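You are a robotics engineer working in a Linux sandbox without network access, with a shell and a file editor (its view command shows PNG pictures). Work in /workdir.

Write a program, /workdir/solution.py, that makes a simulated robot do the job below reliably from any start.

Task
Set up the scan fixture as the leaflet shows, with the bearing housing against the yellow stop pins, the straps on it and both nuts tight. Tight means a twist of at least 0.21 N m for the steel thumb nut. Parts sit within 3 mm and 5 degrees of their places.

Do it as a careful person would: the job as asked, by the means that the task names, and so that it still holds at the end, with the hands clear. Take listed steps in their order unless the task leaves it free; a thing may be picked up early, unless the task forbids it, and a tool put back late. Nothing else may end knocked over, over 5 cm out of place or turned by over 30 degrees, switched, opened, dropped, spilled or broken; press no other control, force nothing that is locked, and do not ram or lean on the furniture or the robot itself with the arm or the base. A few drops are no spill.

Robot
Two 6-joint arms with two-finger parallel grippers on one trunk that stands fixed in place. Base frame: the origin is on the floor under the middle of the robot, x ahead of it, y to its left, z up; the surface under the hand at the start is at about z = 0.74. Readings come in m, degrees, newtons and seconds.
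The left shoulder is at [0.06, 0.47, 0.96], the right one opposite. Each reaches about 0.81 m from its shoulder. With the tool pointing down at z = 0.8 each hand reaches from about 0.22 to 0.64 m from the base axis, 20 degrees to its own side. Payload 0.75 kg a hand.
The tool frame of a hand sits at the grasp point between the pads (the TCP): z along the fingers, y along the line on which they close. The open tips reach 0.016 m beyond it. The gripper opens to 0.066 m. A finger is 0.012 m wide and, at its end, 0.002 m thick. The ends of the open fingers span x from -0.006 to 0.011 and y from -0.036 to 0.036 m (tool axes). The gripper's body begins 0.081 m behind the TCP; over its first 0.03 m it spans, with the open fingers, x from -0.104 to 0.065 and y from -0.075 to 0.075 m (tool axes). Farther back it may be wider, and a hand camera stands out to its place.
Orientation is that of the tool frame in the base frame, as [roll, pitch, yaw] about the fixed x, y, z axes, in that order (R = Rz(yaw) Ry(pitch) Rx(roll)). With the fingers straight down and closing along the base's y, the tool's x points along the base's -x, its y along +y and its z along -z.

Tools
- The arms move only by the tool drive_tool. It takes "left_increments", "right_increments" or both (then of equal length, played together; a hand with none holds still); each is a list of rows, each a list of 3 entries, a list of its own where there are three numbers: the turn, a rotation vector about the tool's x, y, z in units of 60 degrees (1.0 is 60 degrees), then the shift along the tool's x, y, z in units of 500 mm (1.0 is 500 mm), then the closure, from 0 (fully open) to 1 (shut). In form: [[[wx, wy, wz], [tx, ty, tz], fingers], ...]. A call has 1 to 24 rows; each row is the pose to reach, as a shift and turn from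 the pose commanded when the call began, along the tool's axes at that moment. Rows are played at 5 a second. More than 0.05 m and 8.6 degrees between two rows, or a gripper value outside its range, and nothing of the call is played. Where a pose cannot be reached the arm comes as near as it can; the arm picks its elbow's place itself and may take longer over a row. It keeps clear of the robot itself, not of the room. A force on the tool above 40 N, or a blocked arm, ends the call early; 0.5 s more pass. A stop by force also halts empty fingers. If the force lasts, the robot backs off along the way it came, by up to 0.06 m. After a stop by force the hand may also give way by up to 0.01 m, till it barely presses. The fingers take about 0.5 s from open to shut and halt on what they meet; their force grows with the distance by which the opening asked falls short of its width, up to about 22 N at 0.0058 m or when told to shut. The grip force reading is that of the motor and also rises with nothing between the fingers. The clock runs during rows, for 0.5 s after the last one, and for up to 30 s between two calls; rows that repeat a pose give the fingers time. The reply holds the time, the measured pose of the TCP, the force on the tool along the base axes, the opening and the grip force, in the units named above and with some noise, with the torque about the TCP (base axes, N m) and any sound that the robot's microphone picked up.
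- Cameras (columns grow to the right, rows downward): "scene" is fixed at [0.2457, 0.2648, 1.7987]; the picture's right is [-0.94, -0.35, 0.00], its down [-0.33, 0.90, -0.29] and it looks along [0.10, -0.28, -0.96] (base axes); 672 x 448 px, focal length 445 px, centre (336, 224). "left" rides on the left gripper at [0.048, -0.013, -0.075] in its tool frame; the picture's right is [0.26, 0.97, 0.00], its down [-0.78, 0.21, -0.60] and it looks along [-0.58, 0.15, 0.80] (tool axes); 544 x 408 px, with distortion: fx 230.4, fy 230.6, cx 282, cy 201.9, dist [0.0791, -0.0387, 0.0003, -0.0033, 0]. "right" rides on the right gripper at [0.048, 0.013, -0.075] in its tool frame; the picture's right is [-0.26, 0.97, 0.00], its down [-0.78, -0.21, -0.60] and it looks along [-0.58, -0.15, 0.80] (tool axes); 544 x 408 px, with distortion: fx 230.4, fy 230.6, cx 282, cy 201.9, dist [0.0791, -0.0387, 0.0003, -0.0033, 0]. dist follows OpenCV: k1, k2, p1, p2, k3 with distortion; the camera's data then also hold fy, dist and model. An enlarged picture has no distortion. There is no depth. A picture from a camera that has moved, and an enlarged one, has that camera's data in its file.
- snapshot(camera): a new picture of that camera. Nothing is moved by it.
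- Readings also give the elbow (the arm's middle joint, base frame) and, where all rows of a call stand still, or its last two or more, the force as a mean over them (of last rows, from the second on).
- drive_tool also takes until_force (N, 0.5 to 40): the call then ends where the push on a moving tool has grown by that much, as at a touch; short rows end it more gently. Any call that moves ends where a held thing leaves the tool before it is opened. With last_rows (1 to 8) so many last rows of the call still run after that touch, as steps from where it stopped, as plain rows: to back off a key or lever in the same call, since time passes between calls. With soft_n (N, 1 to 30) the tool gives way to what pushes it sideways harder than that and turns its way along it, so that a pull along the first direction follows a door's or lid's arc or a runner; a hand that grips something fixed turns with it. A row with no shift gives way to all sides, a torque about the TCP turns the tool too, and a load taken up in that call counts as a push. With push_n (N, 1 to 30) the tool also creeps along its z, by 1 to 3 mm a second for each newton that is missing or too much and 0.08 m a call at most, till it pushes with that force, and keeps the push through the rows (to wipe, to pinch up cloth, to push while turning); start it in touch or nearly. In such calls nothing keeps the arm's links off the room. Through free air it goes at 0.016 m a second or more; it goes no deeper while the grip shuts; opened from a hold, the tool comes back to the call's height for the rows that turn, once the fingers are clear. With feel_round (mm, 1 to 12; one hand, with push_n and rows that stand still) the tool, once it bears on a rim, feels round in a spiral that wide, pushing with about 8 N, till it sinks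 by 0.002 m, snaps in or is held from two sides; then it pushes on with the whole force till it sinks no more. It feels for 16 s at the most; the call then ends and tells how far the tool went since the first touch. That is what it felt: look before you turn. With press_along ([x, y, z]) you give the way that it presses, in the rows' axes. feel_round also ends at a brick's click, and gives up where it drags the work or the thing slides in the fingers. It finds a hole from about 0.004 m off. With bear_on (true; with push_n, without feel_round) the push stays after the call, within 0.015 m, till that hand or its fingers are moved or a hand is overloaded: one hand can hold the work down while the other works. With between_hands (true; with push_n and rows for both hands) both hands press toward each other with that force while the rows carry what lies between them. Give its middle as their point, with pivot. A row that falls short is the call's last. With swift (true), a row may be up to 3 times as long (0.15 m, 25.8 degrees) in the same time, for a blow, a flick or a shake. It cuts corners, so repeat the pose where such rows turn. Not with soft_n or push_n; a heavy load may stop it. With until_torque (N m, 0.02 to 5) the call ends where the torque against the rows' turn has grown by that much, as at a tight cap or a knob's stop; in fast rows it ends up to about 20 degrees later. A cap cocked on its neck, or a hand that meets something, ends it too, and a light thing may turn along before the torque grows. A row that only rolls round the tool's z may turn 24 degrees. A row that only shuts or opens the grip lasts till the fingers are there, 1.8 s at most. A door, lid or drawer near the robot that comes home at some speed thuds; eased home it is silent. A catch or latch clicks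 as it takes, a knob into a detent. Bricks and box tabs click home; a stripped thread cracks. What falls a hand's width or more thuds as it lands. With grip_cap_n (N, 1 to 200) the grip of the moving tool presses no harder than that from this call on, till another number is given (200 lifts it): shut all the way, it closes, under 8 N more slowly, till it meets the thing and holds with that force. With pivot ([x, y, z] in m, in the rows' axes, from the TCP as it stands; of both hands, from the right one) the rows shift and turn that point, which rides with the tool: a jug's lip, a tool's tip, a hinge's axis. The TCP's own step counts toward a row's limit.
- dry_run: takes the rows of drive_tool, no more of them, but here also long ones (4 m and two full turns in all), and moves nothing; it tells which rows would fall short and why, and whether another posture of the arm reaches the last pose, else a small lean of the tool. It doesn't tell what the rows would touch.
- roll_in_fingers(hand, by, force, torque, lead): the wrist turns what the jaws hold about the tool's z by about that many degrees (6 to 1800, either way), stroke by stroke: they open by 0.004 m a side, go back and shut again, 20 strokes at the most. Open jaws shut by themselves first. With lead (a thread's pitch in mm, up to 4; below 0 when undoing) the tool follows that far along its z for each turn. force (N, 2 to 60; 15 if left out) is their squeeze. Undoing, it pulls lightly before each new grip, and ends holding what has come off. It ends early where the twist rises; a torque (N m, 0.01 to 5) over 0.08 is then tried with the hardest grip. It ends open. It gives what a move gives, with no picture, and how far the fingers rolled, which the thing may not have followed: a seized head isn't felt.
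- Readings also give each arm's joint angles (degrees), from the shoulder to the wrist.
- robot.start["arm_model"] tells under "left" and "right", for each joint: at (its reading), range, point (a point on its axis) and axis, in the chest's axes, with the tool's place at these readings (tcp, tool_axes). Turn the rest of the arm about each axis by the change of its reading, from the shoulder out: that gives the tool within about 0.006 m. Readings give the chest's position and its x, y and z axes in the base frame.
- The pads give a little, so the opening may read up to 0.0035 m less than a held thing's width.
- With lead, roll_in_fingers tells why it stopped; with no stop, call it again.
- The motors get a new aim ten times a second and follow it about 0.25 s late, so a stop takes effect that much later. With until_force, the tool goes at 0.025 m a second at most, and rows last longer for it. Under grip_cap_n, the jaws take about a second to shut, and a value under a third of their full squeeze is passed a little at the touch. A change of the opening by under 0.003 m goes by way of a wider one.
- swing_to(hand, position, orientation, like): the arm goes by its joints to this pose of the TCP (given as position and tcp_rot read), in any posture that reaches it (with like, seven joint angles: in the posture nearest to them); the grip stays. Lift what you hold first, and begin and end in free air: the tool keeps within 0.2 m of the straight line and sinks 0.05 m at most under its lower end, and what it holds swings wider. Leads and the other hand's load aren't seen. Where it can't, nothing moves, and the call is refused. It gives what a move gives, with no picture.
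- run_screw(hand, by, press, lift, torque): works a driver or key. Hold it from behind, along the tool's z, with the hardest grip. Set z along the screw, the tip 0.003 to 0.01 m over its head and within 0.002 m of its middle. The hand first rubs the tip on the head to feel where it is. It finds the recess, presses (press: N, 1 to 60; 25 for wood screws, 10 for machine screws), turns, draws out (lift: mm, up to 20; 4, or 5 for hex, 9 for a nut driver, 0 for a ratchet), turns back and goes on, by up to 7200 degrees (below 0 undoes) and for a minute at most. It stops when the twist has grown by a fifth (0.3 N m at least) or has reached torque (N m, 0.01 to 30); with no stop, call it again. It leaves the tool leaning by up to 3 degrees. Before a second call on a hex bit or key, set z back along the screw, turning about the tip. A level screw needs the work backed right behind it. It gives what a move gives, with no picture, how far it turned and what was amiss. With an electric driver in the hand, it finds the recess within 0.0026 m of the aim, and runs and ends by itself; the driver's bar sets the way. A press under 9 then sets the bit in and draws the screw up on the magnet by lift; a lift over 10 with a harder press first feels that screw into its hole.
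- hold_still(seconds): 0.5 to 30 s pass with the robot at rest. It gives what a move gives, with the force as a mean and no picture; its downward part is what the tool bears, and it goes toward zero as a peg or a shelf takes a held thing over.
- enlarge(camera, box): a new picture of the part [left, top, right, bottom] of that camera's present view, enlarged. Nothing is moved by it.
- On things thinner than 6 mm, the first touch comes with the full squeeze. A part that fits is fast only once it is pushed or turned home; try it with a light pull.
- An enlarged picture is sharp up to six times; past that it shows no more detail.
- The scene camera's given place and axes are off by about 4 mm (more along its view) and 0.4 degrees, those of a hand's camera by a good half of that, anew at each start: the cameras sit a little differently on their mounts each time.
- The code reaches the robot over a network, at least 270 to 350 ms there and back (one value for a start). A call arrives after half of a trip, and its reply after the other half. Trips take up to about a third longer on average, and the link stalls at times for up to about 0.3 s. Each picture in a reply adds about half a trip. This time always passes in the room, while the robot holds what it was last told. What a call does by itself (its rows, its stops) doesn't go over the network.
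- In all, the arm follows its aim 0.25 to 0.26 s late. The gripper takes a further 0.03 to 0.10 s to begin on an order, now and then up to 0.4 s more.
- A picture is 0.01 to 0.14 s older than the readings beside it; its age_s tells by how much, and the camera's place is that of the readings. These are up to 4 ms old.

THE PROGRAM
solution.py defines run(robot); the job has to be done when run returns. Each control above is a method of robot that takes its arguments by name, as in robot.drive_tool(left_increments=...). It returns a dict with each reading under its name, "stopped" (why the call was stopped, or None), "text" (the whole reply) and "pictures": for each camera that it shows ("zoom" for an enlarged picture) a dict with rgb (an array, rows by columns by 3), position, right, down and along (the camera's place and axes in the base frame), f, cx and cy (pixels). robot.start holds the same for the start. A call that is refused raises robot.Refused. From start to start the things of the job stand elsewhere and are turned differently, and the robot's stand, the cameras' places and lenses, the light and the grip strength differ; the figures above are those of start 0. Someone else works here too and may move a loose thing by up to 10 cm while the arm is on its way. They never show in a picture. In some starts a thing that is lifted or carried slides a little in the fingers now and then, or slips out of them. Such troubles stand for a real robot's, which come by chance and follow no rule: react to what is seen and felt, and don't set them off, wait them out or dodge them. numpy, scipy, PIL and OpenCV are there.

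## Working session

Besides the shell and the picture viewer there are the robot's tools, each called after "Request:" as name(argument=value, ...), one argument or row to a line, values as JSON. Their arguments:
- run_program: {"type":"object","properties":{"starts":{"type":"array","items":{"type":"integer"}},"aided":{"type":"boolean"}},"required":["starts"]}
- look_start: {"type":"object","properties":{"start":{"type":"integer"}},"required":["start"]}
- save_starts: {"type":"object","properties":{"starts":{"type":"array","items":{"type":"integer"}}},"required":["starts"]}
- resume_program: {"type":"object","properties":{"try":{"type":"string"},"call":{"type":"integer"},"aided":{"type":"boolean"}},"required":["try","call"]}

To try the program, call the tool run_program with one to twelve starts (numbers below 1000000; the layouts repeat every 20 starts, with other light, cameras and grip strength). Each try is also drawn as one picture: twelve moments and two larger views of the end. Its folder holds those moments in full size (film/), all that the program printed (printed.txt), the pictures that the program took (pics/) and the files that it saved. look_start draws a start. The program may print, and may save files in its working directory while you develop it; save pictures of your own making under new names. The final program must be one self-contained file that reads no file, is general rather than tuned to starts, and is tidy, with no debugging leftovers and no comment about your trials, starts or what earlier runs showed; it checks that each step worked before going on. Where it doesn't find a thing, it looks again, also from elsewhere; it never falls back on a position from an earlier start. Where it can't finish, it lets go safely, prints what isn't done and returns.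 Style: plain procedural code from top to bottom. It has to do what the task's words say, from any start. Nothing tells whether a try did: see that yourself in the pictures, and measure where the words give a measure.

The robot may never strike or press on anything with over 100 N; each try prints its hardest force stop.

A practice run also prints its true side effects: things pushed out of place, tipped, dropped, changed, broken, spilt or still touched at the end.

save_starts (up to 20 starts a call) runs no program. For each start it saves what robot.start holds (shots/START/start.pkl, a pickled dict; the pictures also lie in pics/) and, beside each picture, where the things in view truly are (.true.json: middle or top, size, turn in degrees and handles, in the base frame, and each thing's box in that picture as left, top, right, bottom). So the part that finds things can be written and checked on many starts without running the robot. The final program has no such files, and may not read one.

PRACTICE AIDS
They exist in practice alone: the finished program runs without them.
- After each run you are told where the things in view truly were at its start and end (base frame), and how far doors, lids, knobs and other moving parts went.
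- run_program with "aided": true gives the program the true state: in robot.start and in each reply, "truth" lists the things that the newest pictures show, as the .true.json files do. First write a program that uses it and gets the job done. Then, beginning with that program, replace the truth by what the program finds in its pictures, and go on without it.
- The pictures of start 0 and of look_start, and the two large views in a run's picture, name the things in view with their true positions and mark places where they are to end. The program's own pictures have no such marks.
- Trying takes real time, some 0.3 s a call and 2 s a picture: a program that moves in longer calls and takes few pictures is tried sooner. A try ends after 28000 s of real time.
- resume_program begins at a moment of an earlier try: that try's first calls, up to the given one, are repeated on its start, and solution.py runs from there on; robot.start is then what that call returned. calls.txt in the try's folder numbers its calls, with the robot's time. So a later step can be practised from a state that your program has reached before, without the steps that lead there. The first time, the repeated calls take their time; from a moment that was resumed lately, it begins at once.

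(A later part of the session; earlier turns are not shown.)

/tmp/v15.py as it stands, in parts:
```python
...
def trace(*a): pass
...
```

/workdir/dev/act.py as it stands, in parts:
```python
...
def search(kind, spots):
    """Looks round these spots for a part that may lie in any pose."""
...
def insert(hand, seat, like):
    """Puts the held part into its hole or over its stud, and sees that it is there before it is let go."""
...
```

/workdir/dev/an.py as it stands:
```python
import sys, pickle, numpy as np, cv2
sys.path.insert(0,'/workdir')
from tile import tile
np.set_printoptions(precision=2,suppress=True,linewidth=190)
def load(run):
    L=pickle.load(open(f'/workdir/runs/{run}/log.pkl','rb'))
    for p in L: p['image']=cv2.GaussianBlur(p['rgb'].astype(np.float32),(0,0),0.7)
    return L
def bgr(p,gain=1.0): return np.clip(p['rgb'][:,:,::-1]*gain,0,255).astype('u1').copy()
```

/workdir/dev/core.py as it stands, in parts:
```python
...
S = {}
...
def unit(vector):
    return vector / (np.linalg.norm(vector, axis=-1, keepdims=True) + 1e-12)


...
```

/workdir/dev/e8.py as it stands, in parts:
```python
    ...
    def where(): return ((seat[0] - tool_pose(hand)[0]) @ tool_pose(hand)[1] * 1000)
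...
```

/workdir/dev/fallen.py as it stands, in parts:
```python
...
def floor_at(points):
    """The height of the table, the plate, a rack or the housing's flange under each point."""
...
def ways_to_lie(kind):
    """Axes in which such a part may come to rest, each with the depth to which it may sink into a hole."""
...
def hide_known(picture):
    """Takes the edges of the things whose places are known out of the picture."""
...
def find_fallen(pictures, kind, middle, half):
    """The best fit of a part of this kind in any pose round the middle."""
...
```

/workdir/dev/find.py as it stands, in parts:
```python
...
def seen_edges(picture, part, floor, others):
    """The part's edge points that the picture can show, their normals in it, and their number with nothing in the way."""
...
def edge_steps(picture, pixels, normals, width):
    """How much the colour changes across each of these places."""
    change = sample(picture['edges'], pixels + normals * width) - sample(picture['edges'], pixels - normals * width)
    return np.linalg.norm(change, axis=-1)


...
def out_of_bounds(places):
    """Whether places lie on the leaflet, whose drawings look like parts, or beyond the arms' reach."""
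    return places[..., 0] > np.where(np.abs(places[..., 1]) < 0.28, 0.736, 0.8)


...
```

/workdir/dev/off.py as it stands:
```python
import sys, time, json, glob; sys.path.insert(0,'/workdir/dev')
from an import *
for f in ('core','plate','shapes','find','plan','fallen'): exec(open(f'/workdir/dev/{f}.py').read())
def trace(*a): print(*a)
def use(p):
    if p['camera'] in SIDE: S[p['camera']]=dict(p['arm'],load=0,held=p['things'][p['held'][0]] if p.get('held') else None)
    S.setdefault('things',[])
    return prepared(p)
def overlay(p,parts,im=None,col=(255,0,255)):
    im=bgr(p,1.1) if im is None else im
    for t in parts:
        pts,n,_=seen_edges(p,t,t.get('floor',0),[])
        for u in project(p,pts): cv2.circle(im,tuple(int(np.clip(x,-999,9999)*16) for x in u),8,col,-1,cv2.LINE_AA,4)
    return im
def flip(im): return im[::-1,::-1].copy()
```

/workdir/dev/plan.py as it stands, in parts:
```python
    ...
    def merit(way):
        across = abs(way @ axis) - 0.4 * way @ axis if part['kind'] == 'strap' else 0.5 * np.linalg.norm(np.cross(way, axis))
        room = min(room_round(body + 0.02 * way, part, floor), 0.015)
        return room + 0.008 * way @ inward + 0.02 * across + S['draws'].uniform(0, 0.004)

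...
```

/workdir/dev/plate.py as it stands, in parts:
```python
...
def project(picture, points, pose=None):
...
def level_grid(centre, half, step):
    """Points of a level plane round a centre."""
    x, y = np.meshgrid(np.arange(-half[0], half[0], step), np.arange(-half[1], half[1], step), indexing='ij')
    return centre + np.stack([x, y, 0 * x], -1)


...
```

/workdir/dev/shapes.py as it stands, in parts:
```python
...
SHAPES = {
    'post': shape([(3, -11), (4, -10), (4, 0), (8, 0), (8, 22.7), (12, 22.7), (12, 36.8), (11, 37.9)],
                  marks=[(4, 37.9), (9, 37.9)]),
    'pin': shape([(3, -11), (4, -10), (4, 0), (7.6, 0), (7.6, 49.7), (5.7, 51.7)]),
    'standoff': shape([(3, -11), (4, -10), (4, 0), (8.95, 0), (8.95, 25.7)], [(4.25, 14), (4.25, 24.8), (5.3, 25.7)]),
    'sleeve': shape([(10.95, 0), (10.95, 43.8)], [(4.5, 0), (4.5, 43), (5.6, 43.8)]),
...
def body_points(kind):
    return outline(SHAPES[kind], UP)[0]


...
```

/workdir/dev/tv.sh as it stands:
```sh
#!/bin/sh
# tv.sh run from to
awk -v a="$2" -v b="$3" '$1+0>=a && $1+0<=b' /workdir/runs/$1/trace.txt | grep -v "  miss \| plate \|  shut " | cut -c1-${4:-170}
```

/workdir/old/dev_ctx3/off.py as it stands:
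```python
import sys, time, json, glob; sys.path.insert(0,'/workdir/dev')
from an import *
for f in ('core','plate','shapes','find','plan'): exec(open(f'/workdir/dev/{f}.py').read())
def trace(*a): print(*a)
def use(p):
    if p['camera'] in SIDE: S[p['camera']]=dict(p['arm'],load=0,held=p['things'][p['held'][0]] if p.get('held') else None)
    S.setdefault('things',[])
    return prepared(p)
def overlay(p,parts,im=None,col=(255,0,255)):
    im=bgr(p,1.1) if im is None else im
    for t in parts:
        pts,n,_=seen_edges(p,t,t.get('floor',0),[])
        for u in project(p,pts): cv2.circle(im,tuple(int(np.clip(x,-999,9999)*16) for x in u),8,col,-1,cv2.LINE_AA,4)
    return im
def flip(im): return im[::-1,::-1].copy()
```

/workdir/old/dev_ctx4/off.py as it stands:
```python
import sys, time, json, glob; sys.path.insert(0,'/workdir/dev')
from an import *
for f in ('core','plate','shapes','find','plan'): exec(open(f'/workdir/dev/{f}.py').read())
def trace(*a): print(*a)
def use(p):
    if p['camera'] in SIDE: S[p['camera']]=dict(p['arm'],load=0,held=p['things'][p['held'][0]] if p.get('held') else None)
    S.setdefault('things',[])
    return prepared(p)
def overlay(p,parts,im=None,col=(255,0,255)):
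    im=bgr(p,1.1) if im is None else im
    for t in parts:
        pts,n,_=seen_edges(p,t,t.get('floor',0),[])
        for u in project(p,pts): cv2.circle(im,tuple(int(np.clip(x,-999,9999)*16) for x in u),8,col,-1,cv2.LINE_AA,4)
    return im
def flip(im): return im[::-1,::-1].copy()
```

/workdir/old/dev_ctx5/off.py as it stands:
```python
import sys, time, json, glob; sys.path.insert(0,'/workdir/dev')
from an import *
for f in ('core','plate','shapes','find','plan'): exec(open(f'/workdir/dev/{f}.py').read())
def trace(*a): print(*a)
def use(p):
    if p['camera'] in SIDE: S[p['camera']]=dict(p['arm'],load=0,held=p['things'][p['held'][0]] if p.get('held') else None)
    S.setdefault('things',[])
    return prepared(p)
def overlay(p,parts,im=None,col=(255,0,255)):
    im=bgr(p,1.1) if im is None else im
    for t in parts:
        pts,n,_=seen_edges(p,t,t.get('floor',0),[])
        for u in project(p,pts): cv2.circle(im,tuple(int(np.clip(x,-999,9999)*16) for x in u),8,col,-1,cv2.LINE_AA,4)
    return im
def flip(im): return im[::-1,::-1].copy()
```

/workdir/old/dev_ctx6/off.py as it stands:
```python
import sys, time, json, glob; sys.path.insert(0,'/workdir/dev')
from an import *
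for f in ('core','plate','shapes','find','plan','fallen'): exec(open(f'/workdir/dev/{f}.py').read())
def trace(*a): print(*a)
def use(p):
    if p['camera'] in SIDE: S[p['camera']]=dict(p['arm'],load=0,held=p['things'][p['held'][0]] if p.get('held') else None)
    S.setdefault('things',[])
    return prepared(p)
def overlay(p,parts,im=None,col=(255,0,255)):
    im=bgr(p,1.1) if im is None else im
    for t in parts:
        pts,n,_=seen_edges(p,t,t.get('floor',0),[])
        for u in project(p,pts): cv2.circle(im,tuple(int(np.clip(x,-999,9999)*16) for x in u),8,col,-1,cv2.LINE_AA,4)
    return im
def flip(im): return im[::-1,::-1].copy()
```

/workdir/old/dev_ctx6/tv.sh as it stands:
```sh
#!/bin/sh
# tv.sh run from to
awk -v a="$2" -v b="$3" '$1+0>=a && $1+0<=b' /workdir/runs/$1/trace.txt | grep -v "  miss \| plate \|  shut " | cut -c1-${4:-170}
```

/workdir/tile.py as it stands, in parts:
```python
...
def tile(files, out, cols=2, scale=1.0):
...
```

```bash
cd /workdir; cat > /tmp/x1.py <<'E'
import sys; sys.path.insert(0,'/workdir/dev')
from off import *
L=pickle.load(open('/workdir/runs/021_start2007/log.pkl','rb'))
sel=[p for p in L if p['tag']=='nut']
print(len(L),len(sel))
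pickle.dump([p for p in sel if p['t']<1420 or 2500<p['t']<2900],open('/tmp/nut2007.pkl','wb'))
for p in sel:
    if p['t']<1420 or 2500<p['t']<2900: print(round(p['t']),p['camera'],round(p['f']),[(t['centre'],t['yaw'],t.get('tilt')) for t in p['truth'] or [] if 'nut' in t['name']])
E
python /tmp/x1.py
```

```text
350 231
1000 right 850 []
1020 right 413 []
1020 right 410 []
1020 right 427 []
1025 right 412 []
1031 right 404 []
1035 right 409 []
1055 right 817 []
1060 right 814 []
1064 right 825 []
1083 right 848 []
1096 right 230 []
1096 right 672 []
1105 right 1039 []
1115 left 884 []
1125 left 230 []
1125 left 696 []
1132 left 697 []
1137 left 1091 []
1145 right 844 []
1167 right 413 []
1167 right 410 []
1167 right 427 []
1173 right 431 []
1178 right 425 []
1182 right 410 []
1203 right 894 []
1208 right 921 []
1211 right 955 []
1229 right 408 []
1235 right 405 []
1239 right 405 []
1263 right 417 []
1268 right 412 []
1272 right 400 []
1295 right 887 []
1301 right 890 []
1305 right 869 []
1324 right 412 []
1330 right 419 []
1334 right 403 []
1356 right 860 []
1360 right 900 []
1363 right 873 []
1398 right 719 []
1404 right 413 []
1404 right 410 []
1404 right 427 []
1409 right 429 []
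1415 right 433 []
1419 right 414 []
2500 right 421 []
2505 right 424 []
2508 right 418 []
2527 right 870 []
2530 right 919 []
2533 right 904 []
2550 right 409 []
2556 right 409 []
2560 right 413 []
2579 right 878 []
2584 right 881 []
2588 right 858 []
2623 right 714 []
2643 right 230 []
2643 right 731 []
2652 right 1329 []
2658 right 1150 []
2663 right 1155 []
2667 right 1098 []
2670 right 413 []
2670 right 410 []
2670 right 427 []
2676 right 410 []
2681 right 408 []
2685 right 403 []
2706 right 844 []
2712 right 881 []
2715 right 854 []
2731 right 410 []
2736 right 403 []
2740 right 412 []
2762 right 796 []
2768 right 828 []
2772 right 804 []
2796 left 421 []
2801 left 418 []
2805 left 408 []
2833 right 1012 []
2848 right 230 []
2848 right 748 []
2868 right 774 []
2888 right 774 []
```

```bash
cd /workdir; cat > /tmp/x2.py <<'E'
import sys; sys.path.insert(0,'/workdir/dev')
from off import *
L=pickle.load(open('/tmp/nut2007.pkl','rb'))
ims=[]
for t in (1145,1173,1178,1182,1295,1301,1305,1398,1115):
    p=min(L,key=lambda p:abs(p['t']-t)); ims.append(flip(bgr(p,1.1)))
print([i.shape for i in ims])
rows=[np.hstack([cv2.resize(i,(544,408)) for i in ims[k:k+3]]) for k in (0,3,6)]
cv2.imwrite('/tmp/v1.png',np.vstack(rows))
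E
python /tmp/x2.py
```

```text
[(410, 544, 3), (410, 544, 3), (410, 544, 3), (410, 544, 3), (410, 544, 3), (410, 544, 3), (410, 544, 3), (410, 544, 3), (410, 544, 3)]
```

View /tmp/v1.png

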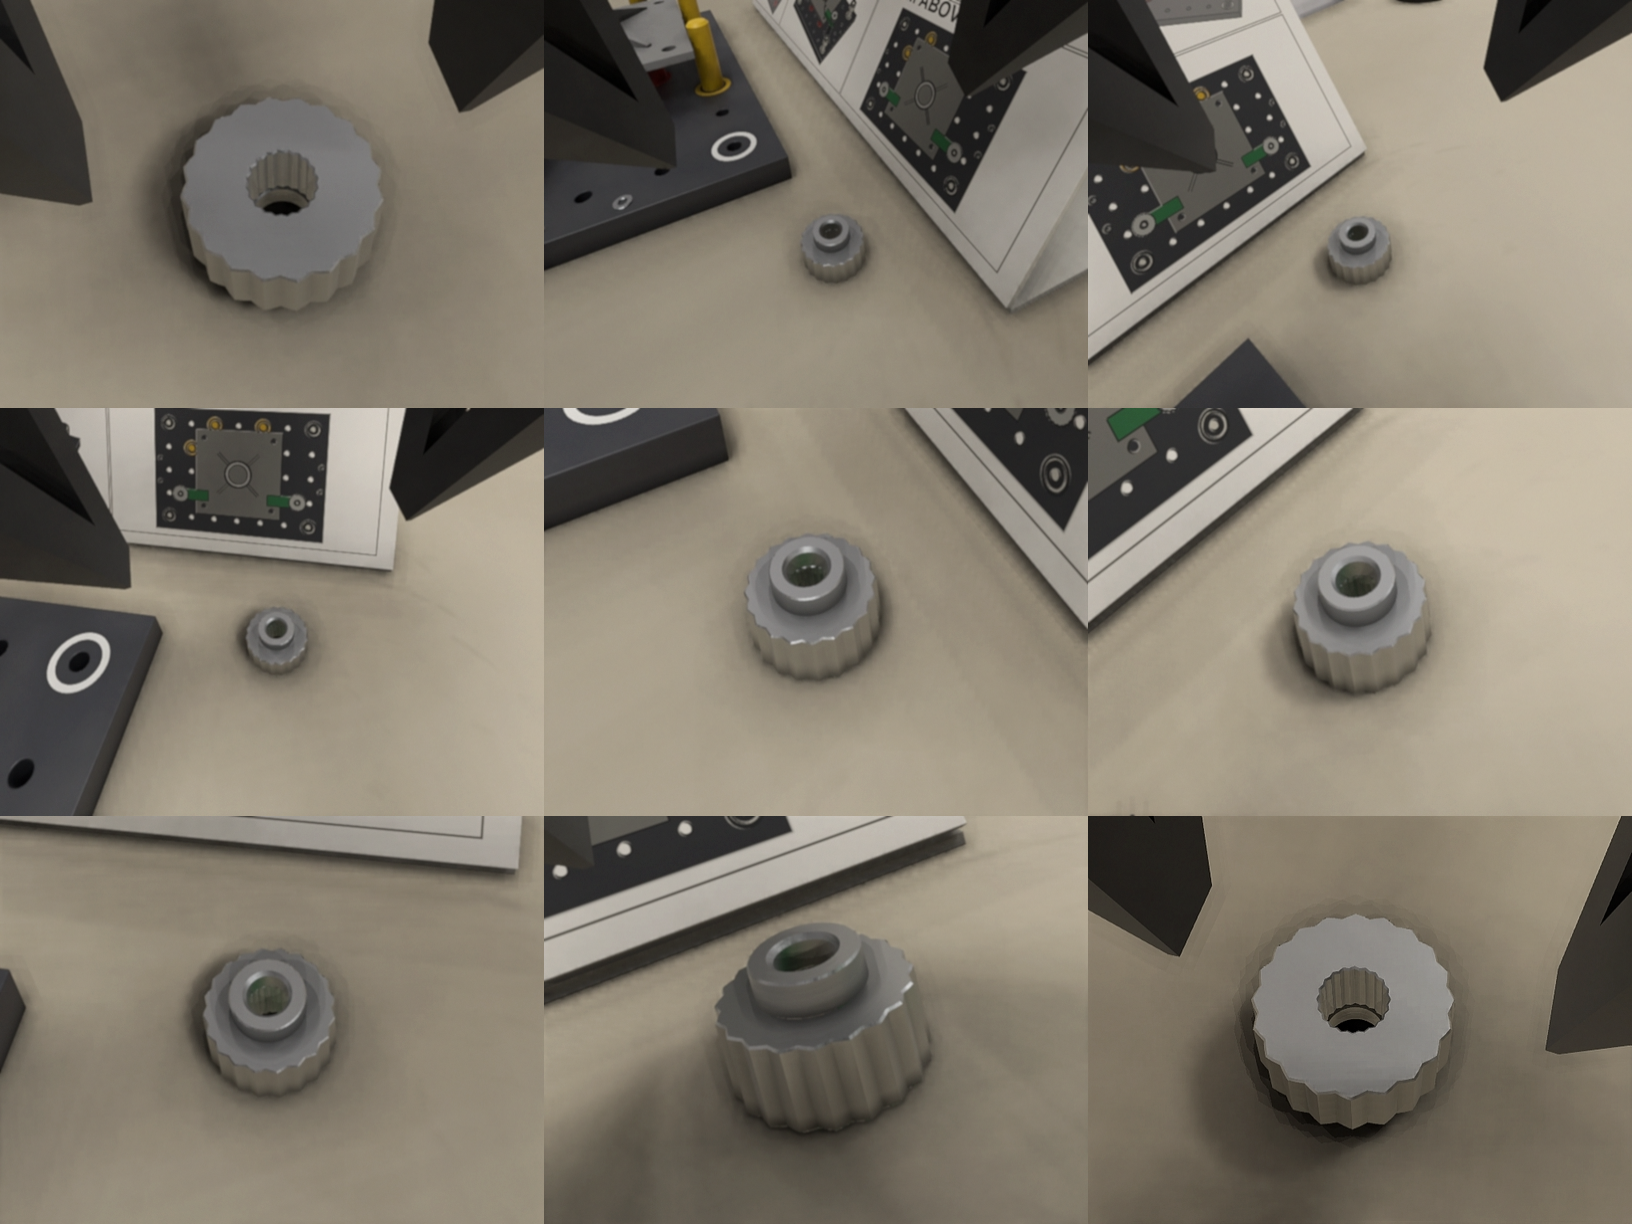

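```bash
cd /workdir; dev/tv.sh 021_start2009 1571 2200 200 | grep -v "search post"; cat > /tmp/x1.py <<'E'
import sys; sys.path.insert(0,'/workdir/dev')
from off import *
L=pickle.load(open('/workdir/runs/021_start2009/log.pkl','rb'))
sel=[p for p in L if p['tag']=='post' and 1600<p['t']<3090 and p['f']>600]
ims=[flip(bgr(p,1.1)) for p in sel[3::5][:12]]
print([round(p['t']) for p in sel[3::5][:12]])
while len(ims)<12: ims.append(ims[-1]*0)
rows=[np.hstack([cv2.resize(i,(400,300)) for i in ims[k:k+4]]) for k in (0,4,8)]
cv2.imwrite('/tmp/v1.png',np.vstack(rows))
E
python /tmp/x1.py
```

```text
1571.8    sits [0.59 0.3  0.06] [ 0.02 -0.13  0.  ] 0.9
1571.8 == checkpoint 23 (18, 'post') call 636
1577.1 take right post lean 27 at [ 382.36 -278.41  761.01] moved [-0.16  0.86  0.24] 0.91
1589.9 SOUND heard: thud
1589.9 DROPPED INJECTED post [ 639.5  -117.73  862.37]
1593.9    sits [-0.18 -0.12 -0.73] [ 0.17 -0.24 -0.  ] 0.12
1607.4    SITS AGAIN [0.49 0.15 8.21] [-0.97  2.16  0.  ] 0.18
1607.4 == checkpoint 24 ('post', 'dropped') call 653
1661.3    closer [ 704.38 -142.54  748.45] [-0.18  0.97  0.18] 0.8 [([0.638, 0.12, 0.769], -62.0, 0), ([0.369, -0.231, 0.774], -77.0, 0), ([0.7, -0.13, 0.75], 14.0, 80), ([0.478, 0.12, 0.769], -85.0, 
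1661.3 nudge right [ 689.56 -113.36  774.07] [-24.75 -24.75   0.  ]
1748.9    closer [ 702.46 -147.51  747.82] [-0.07  0.98  0.17] 0.69 [([0.638, 0.12, 0.769], -62.0, 0), ([0.369, -0.231, 0.774], -77.0, 0), ([0.699, -0.134, 0.75], 2.0, 80), ([0.478, 0.12, 0.769], -85.
1748.9 nudge right [ 691.21 -117.64  773.22] [-13.39 -32.34   0.  ]
1838.3    closer [ 703.17 -152.1   748.07] [-0.01  0.99  0.17] 0.72 [([0.638, 0.12, 0.769], -62.0, 0), ([0.369, -0.231, 0.774], -77.0, 0), ([0.701, -0.139, 0.75], -6.0, 80), ([0.478, 0.12, 0.769], -85
1838.3 nudge right [ 694.04 -122.01  773.33] [-24.75 -24.75   0.  ]
1927.1    closer [ 700.88 -153.77  748.15] [0.01 0.98 0.17] 0.76 [([0.638, 0.12, 0.769], -62.0, 0), ([0.369, -0.231, 0.774], -77.0, 0), ([0.699, -0.141, 0.75], -15.0, 80), ([0.478, 0.12, 0.769], -85.0
1927.1 nudge right [ 692.52 -123.81  773.59] [-32.34 -13.39   0.  ]
2020.3    closer [ 699.79 -155.86  748.13] [0.11 0.98 0.18] 0.69 [([0.638, 0.12, 0.769], -62.0, 0), ([0.369, -0.231, 0.774], -77.0, 0), ([0.699, -0.143, 0.75], -28.0, 80), ([0.478, 0.12, 0.769], -85.0
2020.3 nudge right [ 695.02 -126.14  773.8 ] [-32.34 -13.39   0.  ]
2109.5    closer [ 698.55 -161.28  748.14] [0.18 0.97 0.18] 0.76 [([0.638, 0.12, 0.769], -62.0, 0), ([0.369, -0.231, 0.774], -77.0, 0), ([0.699, -0.148, 0.75], -51.0, 80), ([0.478, 0.12, 0.769], -85.0
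2109.5 nudge right [ 696.   -131.76  773.68] [-24.75 -24.75   0.  ]
2194.3    closer [ 698.52 -168.86  748.12] [0.19 0.97 0.17] 0.72 [([0.638, 0.12, 0.769], -62.0, 0), ([0.369, -0.231, 0.774], -77.0, 0), ([0.699, -0.156, 0.75], -151.0, 80), ([0.478, 0.12, 0.769], -85.
2194.3 nudge right [ 696.47 -139.28  773.5 ] [-24.75 -24.75   0.  ]
[1658, 1831, 1927, 2106, 2272, 2359, 2520, 2678, 2771, 2948, 3059]
```

View /tmp/v1.png

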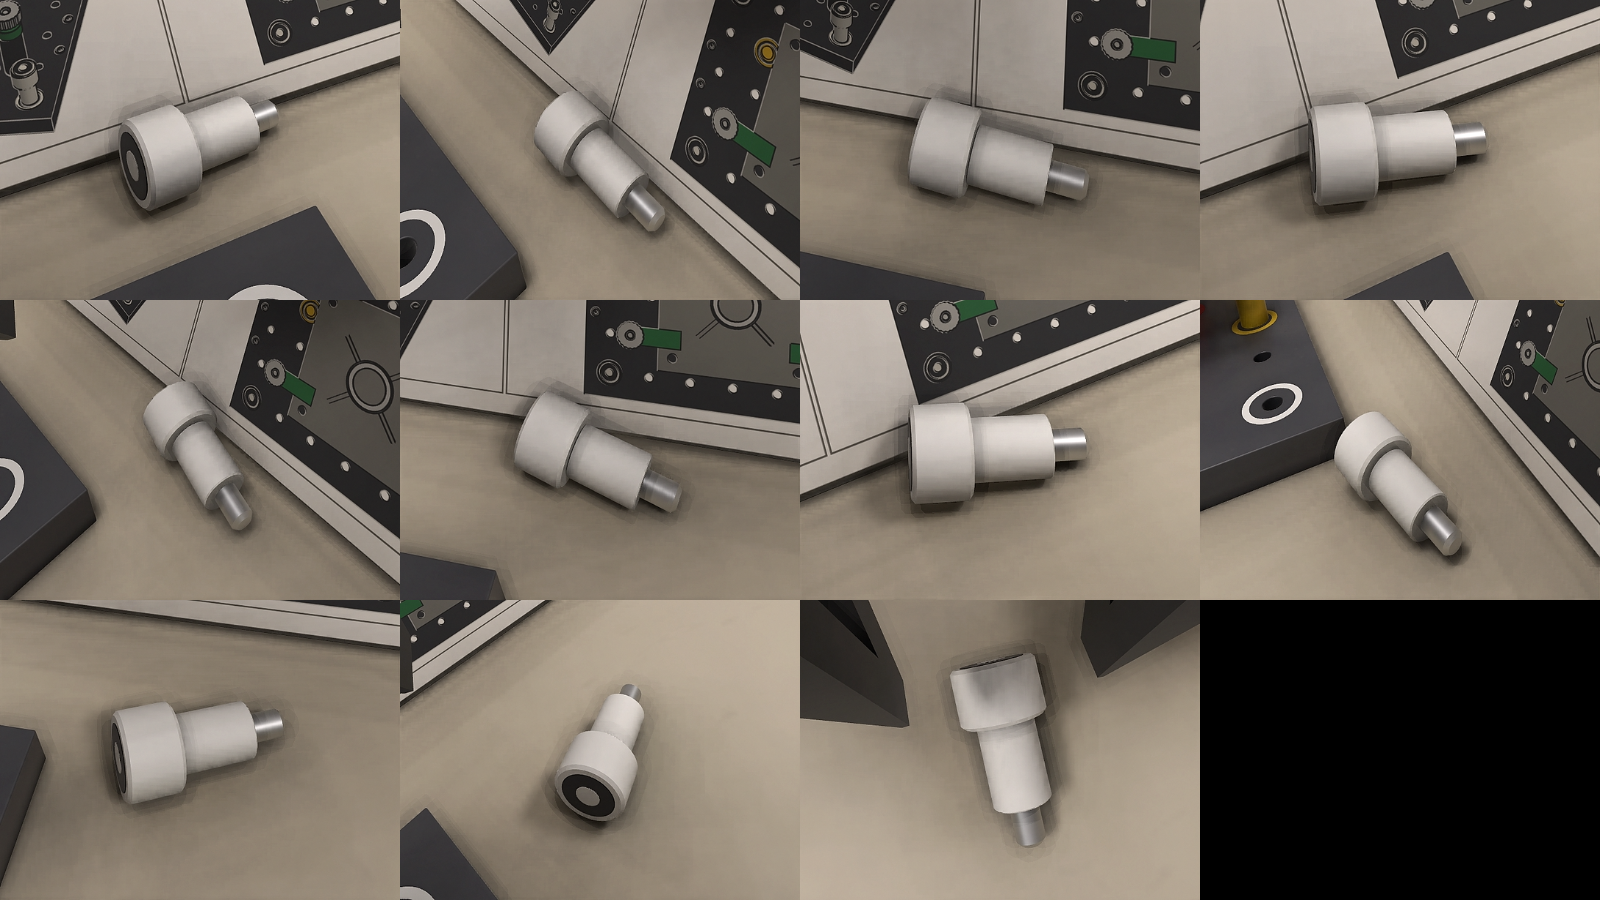

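```bash
cd /workdir; mkdir -p /tmp/ds; cat > dev/mkset.py <<'E'
"""Collects the logged searches of a run with the best known place of the part."""
import sys, re, pickle, numpy as np
run=sys.argv[1]
L=pickle.load(open(f'/workdir/runs/{run}/log.pkl','rb'))
def vecs(s): return [np.array(v.split(),float) for v in re.findall(r'\[([-0-9. e+]+)\]',s)]
eps=[]; cur=None
for line in open(f'/workdir/runs/{run}/trace.txt'):
    w=line.split()
    if len(w)<2: continue
    try: t=float(w[0])
    except: continue
    if w[1]=='search':
        if cur is None or cur['kind']!=w[2]: cur=dict(kind=w[2],s=[],c=[]); eps.append(cur)
        cur['s'].append((t,vecs(line)[0]/1000,float(w[-1])))
    elif w[1]=='closer':
        v=vecs(line.split('[(')[0]); m=float(re.search(r'\] ([-0-9.]+) ?(\[|$)',line.split(']',1)[1]).group(1))
        cur['c'].append((m,t,v[0]/1000,v[1]))
    elif w[1] in('take','nudge'): cur=None
out=[]
for e in eps:
    best=max(e['c'],key=lambda c:c[0],default=(0,))
    truth=best[2:] if best[0]>=0.5 else None
    def pics(t):
        i=max(k for k,p in enumerate(L) if p['t']<=t+0.06); return [{k:v for k,v in p.items() if k!='truth'} for p in L[i-2:i+1]]
    for t,spot,m in e['s']:
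        ps=pics(t)
        if ps[-1]['t']>t-1: out.append(dict(run=run,t=t,kind=e['kind'],spot=spot,old=m,truth=truth,pics=ps,close=False))
    for m,t,place,axis in e['c']:
        ps=pics(t)
        if ps[-1]['t']>t-1: out.append(dict(run=run,t=t,kind=e['kind'],spot=place+axis*0.008,old=m,truth=truth,pics=ps,close=True))
for o in out: pickle.dump(o,open('/tmp/ds/%s_%s_%04d_%s.pkl'%(o['kind'],run[-4:],o['t'],'c' if o['close'] else 's'),'wb'))
print(run,len(out))
E
for s in 2000 2001 2002 2003 2004 2005 2006 2007 2008 2009 2010 2011; do python dev/mkset.py 021_start$s; done; ls /tmp/ds | cut -d_ -f1,4 | sort | uniq -c; df -h /tmp /workdir
```

```text
021_start2000 16
021_start2001 17
021_start2002 34
021_start2003 20
021_start2005 14
021_start2006 12
021_start2007 73
021_start2008 12
021_start2009 48
021_start2010 62
021_start2011 31
      5 housing_c.pkl
     11 housing_s.pkl
     49 nut_c.pkl
    117 nut_s.pkl
     43 post_c.pkl
     50 post_s.pkl
     29 strap_c.pkl
     35 strap_s.pkl
Filesystem      Size  Used Avail Use% Mounted on
/dev/vda        252G   12G   70G  15% /
/dev/vda        252G   12G   70G  15% /Traceback (most recent call last):
  File "/workdir/dev/mkset.py", line 26, in <module>
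    ps=pics(t)
  File "/workdir/dev/mkset.py", line 24, in pics
    i=max(k for k,p in enumerate(L) if p['t']<=t+0.06); return [{k:v for k,v in p.items() if k!='truth'} for p in L[i-2:i+1]]
ValueError: max() iterable argument is empty
```

```bash
cd /workdir; sed -i 's/i=max(k for k,p in enumerate(L) if p\[.t.\]<=t+0.06); return/i=max([k for k,p in enumerate(L) if p["t"]<=t+0.06]+[2]); return/; s/if ps\[-1\]\[.t.\]>t-1:/if abs(ps[-1]["t"]-t)<1:/' dev/mkset.py; python dev/mkset.py 021_start2004
cat > dev/settest.py <<'E'
"""settest.py pattern [label]: runs find_fallen on logged searches."""
import sys; sys.path.insert(0,'/workdir/dev')
from off import *
import os
cv2.setNumThreads(1)
def one(f):
    o=pickle.load(open(f,'rb')); p=o['pics'][0]
    S.update(things=p['things'],blocks=p['blocks'],reply={'t':0})
    ps=[use(p) for p in o['pics']]
    half=0.02 if o['close'] else 0.075
    t0=time.process_time()
    part=find_fallen(ps,o['kind'],o['spot'],half)
    mid=None if o['truth'] is None else o['truth'][0]+o['truth'][1]*SHAPES[o['kind']]['top']/2
    inside=mid is not None and np.abs(mid-o['spot'])[:2].max()<half
    got=part['pose'][0]+part['pose'][1][:,2]*SHAPES[o['kind']]['top']/2
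    hit=mid is not None and np.linalg.norm(got-mid)<0.006
    turn=-1 if not hit else np.degrees(np.arccos(np.clip(part['pose'][1][:,2]@unit(o['truth'][1]),-1,1)))
    return os.path.basename(f)[:-4],bool(inside),bool(hit),round(float(part['match']),2),o['old'],round(turn),got.round(3).tolist(),round(time.process_time()-t0,1)
if __name__=='__main__':
    import multiprocessing as mp
    files=sorted(f for pat in sys.argv[1].split(',') for f in glob.glob('/tmp/ds/'+pat))
    with mp.Pool(2) as pool: R=pool.map(one,files,1)
    pickle.dump(R,open('/tmp/res_%s.pkl'%(sys.argv[2] if len(sys.argv)>2 else 'x'),'wb'))
    for kind in sorted({r[0].split('_')[0] for r in R}):
      for c in 'sc':
        Q=[r for r in R if r[0].startswith(kind) and r[0].endswith(c)]
        if not Q: continue
        print(kind,c,'cpu',round(np.mean([r[-1] for r in Q]),1))
        print('  hits',' '.join('%d%s'%(r[3]*100,'*'*(r[5]>20)) for r in sorted(Q,key=lambda r:r[3]) if r[2]))
        print('  MISSED',[(r[0],r[3]) for r in Q if r[1] and not r[2]])
        print('  false',' '.join('%d'%(r[3]*100) for r in sorted(Q,key=lambda r:-r[3]) if not r[2])[:150])
E
export OMP_NUM_THREADS=1 OPENBLAS_NUM_THREADS=1; time timeout 560 python dev/settest.py 'nut*' base
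```

```text
021_start2004 29
real	9m20.012s
user	0m0.395s
sys	0m0.053s
```

```bash
cd /workdir; export OMP_NUM_THREADS=1 OPENBLAS_NUM_THREADS=1; cat > /tmp/x3.py <<'E'
import sys; sys.path.insert(0,'/workdir/dev')
import cProfile,pstats
from settest import *
f=sorted(glob.glob('/tmp/ds/nut_2007*s.pkl'))[1]
cProfile.run('print(one(f))','/tmp/prof')
pstats.Stats('/tmp/prof').sort_stats('cumtime').print_stats(14)
E
timeout 200 python /tmp/x3.py | cut -c1-150 | grep -v '^$'; ps aux | grep settest | head -3
```

```text
('nut_2007_1182_s', True, True, 0.49, 0.41, 0, [0.666, -0.201, 0.748], 18.7)
Wed Dec 23 06:26:20 2026    /tmp/prof
         5314124 function calls (5314122 primitive calls) in 18.731 seconds
   Ordered by: cumulative time
   List reduced from 257 to 14 due to restriction <14>
   ncalls  tottime  percall  cumtime  percall filename:lineno(function)
        1    0.000    0.000   18.730   18.730 {built-in method builtins.exec}
        1    0.001    0.001   18.730   18.730 <string>:1(<module>)
        1    0.001    0.001   18.729   18.729 /workdir/dev/settest.py:6(one)
        1    0.000    0.000   18.685   18.685 <string>:114(find_fallen)
        1    0.003    0.003   18.660   18.660 <string>:86(best_fits)
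        5    1.366    0.273    9.355    1.871 <string>:39(likely_poses)
       48    0.245    0.005    9.294    0.194 <string>:40(locate)
     2493    0.176    0.000    8.029    0.003 <string>:8(seen_edges)
     1344    0.027    0.000    6.825    0.005 <string>:56(views)
     4986    0.832    0.000    5.559    0.001 <string>:122(blocked)
     2493    0.292    0.000    4.360    0.002 <string>:22(edge_steps)
   106715    2.647    0.000    2.647    0.000 {method 'reduce' of 'numpy.ufunc' objects}
     7725    2.013    0.000    2.439    0.000 <string>:12(project)
agent     8520  0.0  0.0   4320  2640 ?        S    06:26   0:00 grep settest
```

```bash
cd /workdir; export OMP_NUM_THREADS=1 OPENBLAS_NUM_THREADS=1; cat > /tmp/x4.py <<'E'
import sys; sys.path.insert(0,'/workdir/dev')
from off import *
import os
cv2.setNumThreads(1)
def likely2(pictures, kind, middle, half, step):
    places = level_grid(middle, (half, half), step).reshape(-1, 3)
    M=[]
    for axes, depth in ways_to_lie(kind):
        body = body_points(kind) @ axes.T
        support = body[np.argsort(body[:, 2], kind='stable')[:len(body) // 2:len(body) // 30]]
        origins = places - body.mean(0)
        origins[:, 2] = (floor_at(origins[:, None] + support) - support[:, 2]).max(1) - depth
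        model = np.median(origins, 0); merit=np.tile(np.where(out_of_bounds(places), -1.0, 0.0),(5,1))
        for picture in pictures:
            points, normals, _ = seen_edges(picture, dict(kind=kind, pose=(model, axes)), model[2] + support[0, 2] + depth, [])
            few, scale = slice(None, None, len(points) // 50 + 1), picture['f'] / np.linalg.norm(model - picture['pose'][0])
            px=project(picture, origins[:, None] + points[few] - model)
            a = edge_steps(picture, px, normals[few], 0.6 * step * scale)
            b = edge_steps(picture, px, normals[few][:,::-1]*[1,-1], 0.6 * step * scale)
            f=lambda s,k=1.5: s/(s+k)
            merit[0] += np.nan_to_num(f(a), nan=0.2).mean(1)
            merit[1] += np.nan_to_num(f(a)-f(b), nan=0.03).mean(1)
            merit[2] += np.nan_to_num(f(a)-0.6*f(b), nan=0.1).mean(1)
            merit[3] += np.nan_to_num(f(np.maximum(a-b,0)), nan=0.1).mean(1)
            merit[4] += np.nan_to_num((a-b)/(a+b+1.0), nan=0.03).mean(1)
        M.append(merit)
    return places,np.max(M,0)
def one(f):
    o=pickle.load(open(f,'rb')); p=o['pics'][0]
    if o['truth'] is None: return
    mid=o['truth'][0]+o['truth'][1]*SHAPES[o['kind']]['top']/2
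    if np.abs(mid-o['spot'])[:2].max()>0.075: return
    S.update(things=p['things'],blocks=p['blocks'],reply={'t':0})
    ps=[use(p) for p in o['pics']]
    if o['kind']!='housing': ps=[hide_known(p) for p in ps]
    places,M=likely2(ps,o['kind'] if o['kind']!='housing' else 'boss',o['spot'],0.075,0.003)
    d=np.linalg.norm((places-mid)[:,:2],axis=1)
    out=[]
    for m in M:
        m=m.copy(); true=m[d<0.011].max(); other=m[d>0.025].max(); rank=0
        while rank<20:
            b=m.argmax()
            if d[b]<0.011: break
            m[np.linalg.norm(places-places[b],axis=1)<0.012]=-9; rank+=1
        out.append('%2d %.2f'%(rank,true/other))
    return os.path.basename(f)[:-6].ljust(18)+' | '.join(out)
import multiprocessing as mp
with mp.Pool(2) as pool:
    for r in pool.imap(one,sorted(f for k in sys.argv[1].split(',') for f in glob.glob('/tmp/ds/%s*s.pkl'%k))):
        if r: print(r,flush=True)
E
time timeout 570 python /tmp/x4.py nut,housing
```

```text
housing_2002_0683  0 2.06 |  0 5.24 |  0 3.24 |  0 3.41 |  0 4.97
housing_2003_0682  0 1.99 |  0 4.42 |  0 2.97 |  0 3.11 |  0 4.35
housing_2008_0703  0 1.28 |  0 2.70 |  0 1.72 |  0 1.81 |  0 2.72
housing_2009_0672  0 1.46 |  0 3.77 |  0 2.24 |  0 2.40 |  0 3.61
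housing_2010_0669 20 0.84 |  0 1.10 |  4 0.94 | 20 0.83 |  0 1.03
housing_2010_0743  0 1.16 |  0 2.33 |  0 1.62 |  0 1.72 |  0 2.30
nut_2000_1105      0 3.16 |  0 5.96 |  0 4.19 |  0 5.32 |  0 6.65
nut_2000_1224      0 1.92 |  0 2.40 |  0 2.15 |  0 2.34 |  0 2.60
nut_2001_1119      0 1.66 |  0 1.74 |  0 1.71 |  0 1.86 |  0 1.99
nut_2002_2144      0 1.95 |  0 3.29 |  0 2.43 |  0 2.66 |  0 3.61
nut_2003_1423      0 1.73 |  0 2.87 |  0 2.36 |  0 2.48 |  0 2.99
nut_2003_1478      1 0.84 |  1 0.87 |  1 0.89 |  1 0.90 |  1 0.88
nut_2004_1978      0 1.40 |  0 1.66 |  0 1.55 |  0 1.77 |  0 1.86
nut_2004_2142      0 1.28 |  0 2.20 |  0 1.68 |  0 1.74 |  0 2.26
nut_2005_1164      0 2.47 |  0 4.17 |  0 3.21 |  0 3.79 |  0 4.88
nut_2005_1324      0 1.65 |  0 3.39 |  0 2.46 |  0 2.62 |  0 3.56
nut_2006_1045      0 1.77 |  0 2.02 |  0 2.00 |  0 2.26 |  0 2.47
nut_2006_1204      0 1.97 |  0 2.62 |  0 2.35 |  0 2.64 |  0 3.04
nut_2007_1034      0 1.07 |  0 1.70 |  0 1.33 |  0 1.29 |  0 1.74
nut_2007_1182      5 0.92 |  0 1.33 |  0 1.12 |  6 0.92 |  0 1.25
nut_2007_1272      0 1.08 |  0 1.54 |  0 1.28 |  0 1.17 |  0 1.56
nut_2007_1418      6 0.95 |  0 1.10 |  0 1.07 |  5 0.92 |  0 1.15
nut_2007_1470      7 0.92 |  0 1.03 |  0 1.01 |  8 0.89 |  0 1.11
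nut_2007_1524     10 0.87 |  1 0.98 |  4 0.92 |  8 0.83 |  0 1.01
nut_2007_1784     11 0.87 |  1 0.94 |  5 0.92 |  8 0.82 |  1 0.98
nut_2007_2320     10 0.90 |  0 1.28 |  0 1.04 | 10 0.86 |  0 1.21
nut_2007_2368      8 0.86 |  1 0.96 |  4 0.92 |  8 0.83 |  1 0.97
nut_2007_2415     11 0.83 |  5 0.91 |  8 0.88 | 11 0.80 |  3 0.93
nut_2007_2559      0 1.09 |  0 1.55 |  0 1.22 |  0 1.15 |  0 1.57
nut_2007_2685      0 1.28 |  0 1.25 |  0 1.30 |  0 1.22 |  0 1.33
nut_2007_2982      0 2.66 |  0 5.40 |  0 3.42 |  0 4.28 |  0 5.68
nut_2009_1193      0 1.40 |  0 1.99 |  0 1.62 |  0 1.65 |  0 2.07
nut_2009_1347      0 1.66 |  0 2.55 |  0 2.22 |  0 2.17 |  0 2.75
nut_2011_1266      0 1.44 |  0 1.76 |  0 1.61 |  0 1.66 |  0 1.88
nut_2011_1408      0 2.81 |  0 5.30 |  0 3.68 |  0 4.16 |  0 5.57
nut_2011_1474      0 2.78 |  0 4.70 |  0 3.70 |  0 4.47 |  0 4.89
real	1m41.798s
user	3m20.085s
sys	0m0.893s
```

```bash
cd /workdir; export OMP_NUM_THREADS=1 OPENBLAS_NUM_THREADS=1; time timeout 570 python /tmp/x4.py post,strap | awk '{print $1,$2,$3,$14,$15}' | paste - - -
```

```text
post_2000_1380 0 1.75 0 3.29	post_2000_1543 0 1.29 0 1.18	post_2000_1643 0 1.24 0 1.32
post_2000_1786 0 1.83 0 3.93	post_2001_1347 20 0.65 6 0.57	post_2001_1457 0 1.22 0 1.12
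post_2001_1637 0 1.44 0 1.09	post_2001_1836 1 0.89 1 0.89	post_2003_1772 0 1.50 0 1.65
post_2003_1944 0 1.60 0 1.97	post_2004_2472 2 0.97 20 0.66	post_2005_1577 2 0.90 0 1.15
post_2006_1318 0 1.31 0 1.55	post_2006_1627 0 1.80 0 3.89	post_2007_3162 0 1.54 0 3.13
post_2007_3300 0 1.68 0 3.82	post_2007_3436 0 1.52 0 2.39	post_2007_3559 0 1.65 0 2.42
post_2007_3703 1 0.98 0 1.07	post_2008_1513 0 1.04 0 1.66	post_2009_1625 0 1.20 0 1.06
post_2009_1715 0 1.19 0 1.16	post_2009_1803 0 1.09 4 0.89	post_2009_1892 0 1.19 0 1.35
post_2009_1984 0 1.11 0 1.03	post_2009_2079 0 1.15 0 1.26	post_2009_2163 0 1.22 0 1.03
post_2009_2247 0 1.16 2 0.94	post_2009_2329 0 1.18 0 1.05	post_2009_2410 0 1.17 0 1.12
post_2009_2492 0 1.14 2 0.99	post_2009_2571 0 1.21 0 1.06	post_2009_2653 0 1.15 0 1.41
post_2009_2739 0 1.17 0 1.56	post_2009_2829 0 1.27 0 1.85	post_2009_2918 0 1.32 0 1.22
post_2009_3004 0 1.56 0 1.46	post_2009_3124 0 1.88 0 4.28	post_2010_3128 0 1.39 0 2.87
post_2010_3339 0 1.80 0 4.34	post_2011_1599 1 1.06 1 1.00	post_2011_1695 0 1.48 0 1.50
strap_2000_0730 15 1.01 20 0.85	strap_2000_0897 2 1.10 7 1.15	strap_2001_0779 3 1.09 4 1.04
strap_2001_0908 5 0.99 10 0.92	strap_2001_0993 6 0.98 14 0.86	strap_2002_0833 20 0.96 20 0.78
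strap_2002_1007 3 1.02 7 0.88	strap_2002_1115 3 0.99 2 1.01	strap_2002_1261 3 1.03 6 1.13
strap_2003_0902 1 1.07 1 1.10	strap_2003_1089 10 1.07 20 0.92	strap_2003_1259 4 1.01 12 0.87
strap_2004_1099 3 1.05 4 0.97	strap_2004_1491 2 1.00 20 0.66	strap_2004_1602 12 0.99 20 0.76
strap_2004_1788 20 0.96 20 0.49	strap_2005_0695 19 1.00 20 0.95	strap_2005_0828 5 0.94 5 0.99
strap_2005_0901 12 0.96 20 0.77	strap_2005_1029 4 1.09 12 0.96	strap_2006_0717 9 1.03 20 0.73
strap_2006_0887 3 1.01 4 0.99	strap_2007_0737 20 0.90 20 0.97	strap_2007_0907 6 1.16 20 1.14
strap_2008_0890 2 1.18 5 1.32	strap_2008_1069 3 1.09 7 0.89	strap_2009_0882 10 1.05 20 1.01
strap_2009_1026 4 1.09 2 1.17	strap_2010_0907 13 0.94 20 0.91	strap_2010_1247 12 1.00 20 0.81
strap_2010_1432 2 1.09 8 1.12	strap_2011_0656 19 0.98 20 1.20	strap_2011_0840 2 0.99 14 0.93
real	3m32.783s
user	6m59.134s
sys	0m0.401s
```

```bash
cd /workdir; export OMP_NUM_THREADS=1 OPENBLAS_NUM_THREADS=1; sed -i 's/    out=\[\]/    out=[]\n    if o["kind"]=="strap": d=np.maximum(d-0.014,0)/; s/f(np.maximum(a-b,0)), nan=0.1/f(a)-0.4*f(b), nan=0.13/' /tmp/x4.py; timeout 570 python /tmp/x4.py post,strap > /tmp/o4.txt; awk '$2>0||$5>0||$8>0||$11>0||$14>0' /tmp/o4.txt
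```

```text
post_2001_1347    20 0.65 |  7 0.60 |  9 0.64 | 16 0.64 |  6 0.57
post_2001_1836     1 0.89 |  1 0.92 |  1 0.87 |  1 0.82 |  1 0.89
post_2004_2472     2 0.97 | 20 0.64 |  2 0.94 |  1 0.99 | 20 0.66
post_2005_1577     2 0.90 |  0 1.15 |  0 1.03 |  1 0.97 |  0 1.15
post_2007_3703     1 0.98 |  0 1.04 |  0 1.01 |  1 0.99 |  0 1.07
post_2009_1625     0 1.20 |  4 0.91 |  0 1.24 |  0 1.27 |  0 1.06
post_2009_1803     0 1.09 |  9 0.94 |  0 1.06 |  0 1.07 |  4 0.89
post_2009_1984     0 1.11 |  1 0.96 |  0 1.07 |  0 1.09 |  0 1.03
post_2009_2163     0 1.22 |  1 0.93 |  0 1.24 |  0 1.24 |  0 1.03
post_2009_2247     0 1.16 |  5 0.86 |  0 1.15 |  0 1.17 |  2 0.94
post_2009_2329     0 1.18 |  2 0.89 |  0 1.16 |  0 1.20 |  0 1.05
post_2009_2410     0 1.17 |  1 0.99 |  0 1.22 |  0 1.24 |  0 1.12
post_2009_2492     0 1.14 |  5 0.92 |  0 1.08 |  0 1.12 |  2 0.99
post_2009_2571     0 1.21 |  4 0.85 |  0 1.17 |  0 1.21 |  0 1.06
post_2011_1599     1 1.06 |  2 0.97 |  0 1.05 |  0 1.07 |  1 1.00
strap_2004_1491    0 1.16 |  5 1.01 |  4 1.14 |  0 1.15 |  5 1.10
strap_2004_1788    0 1.04 |  9 0.85 |  6 0.95 |  3 0.98 |  7 0.90
```

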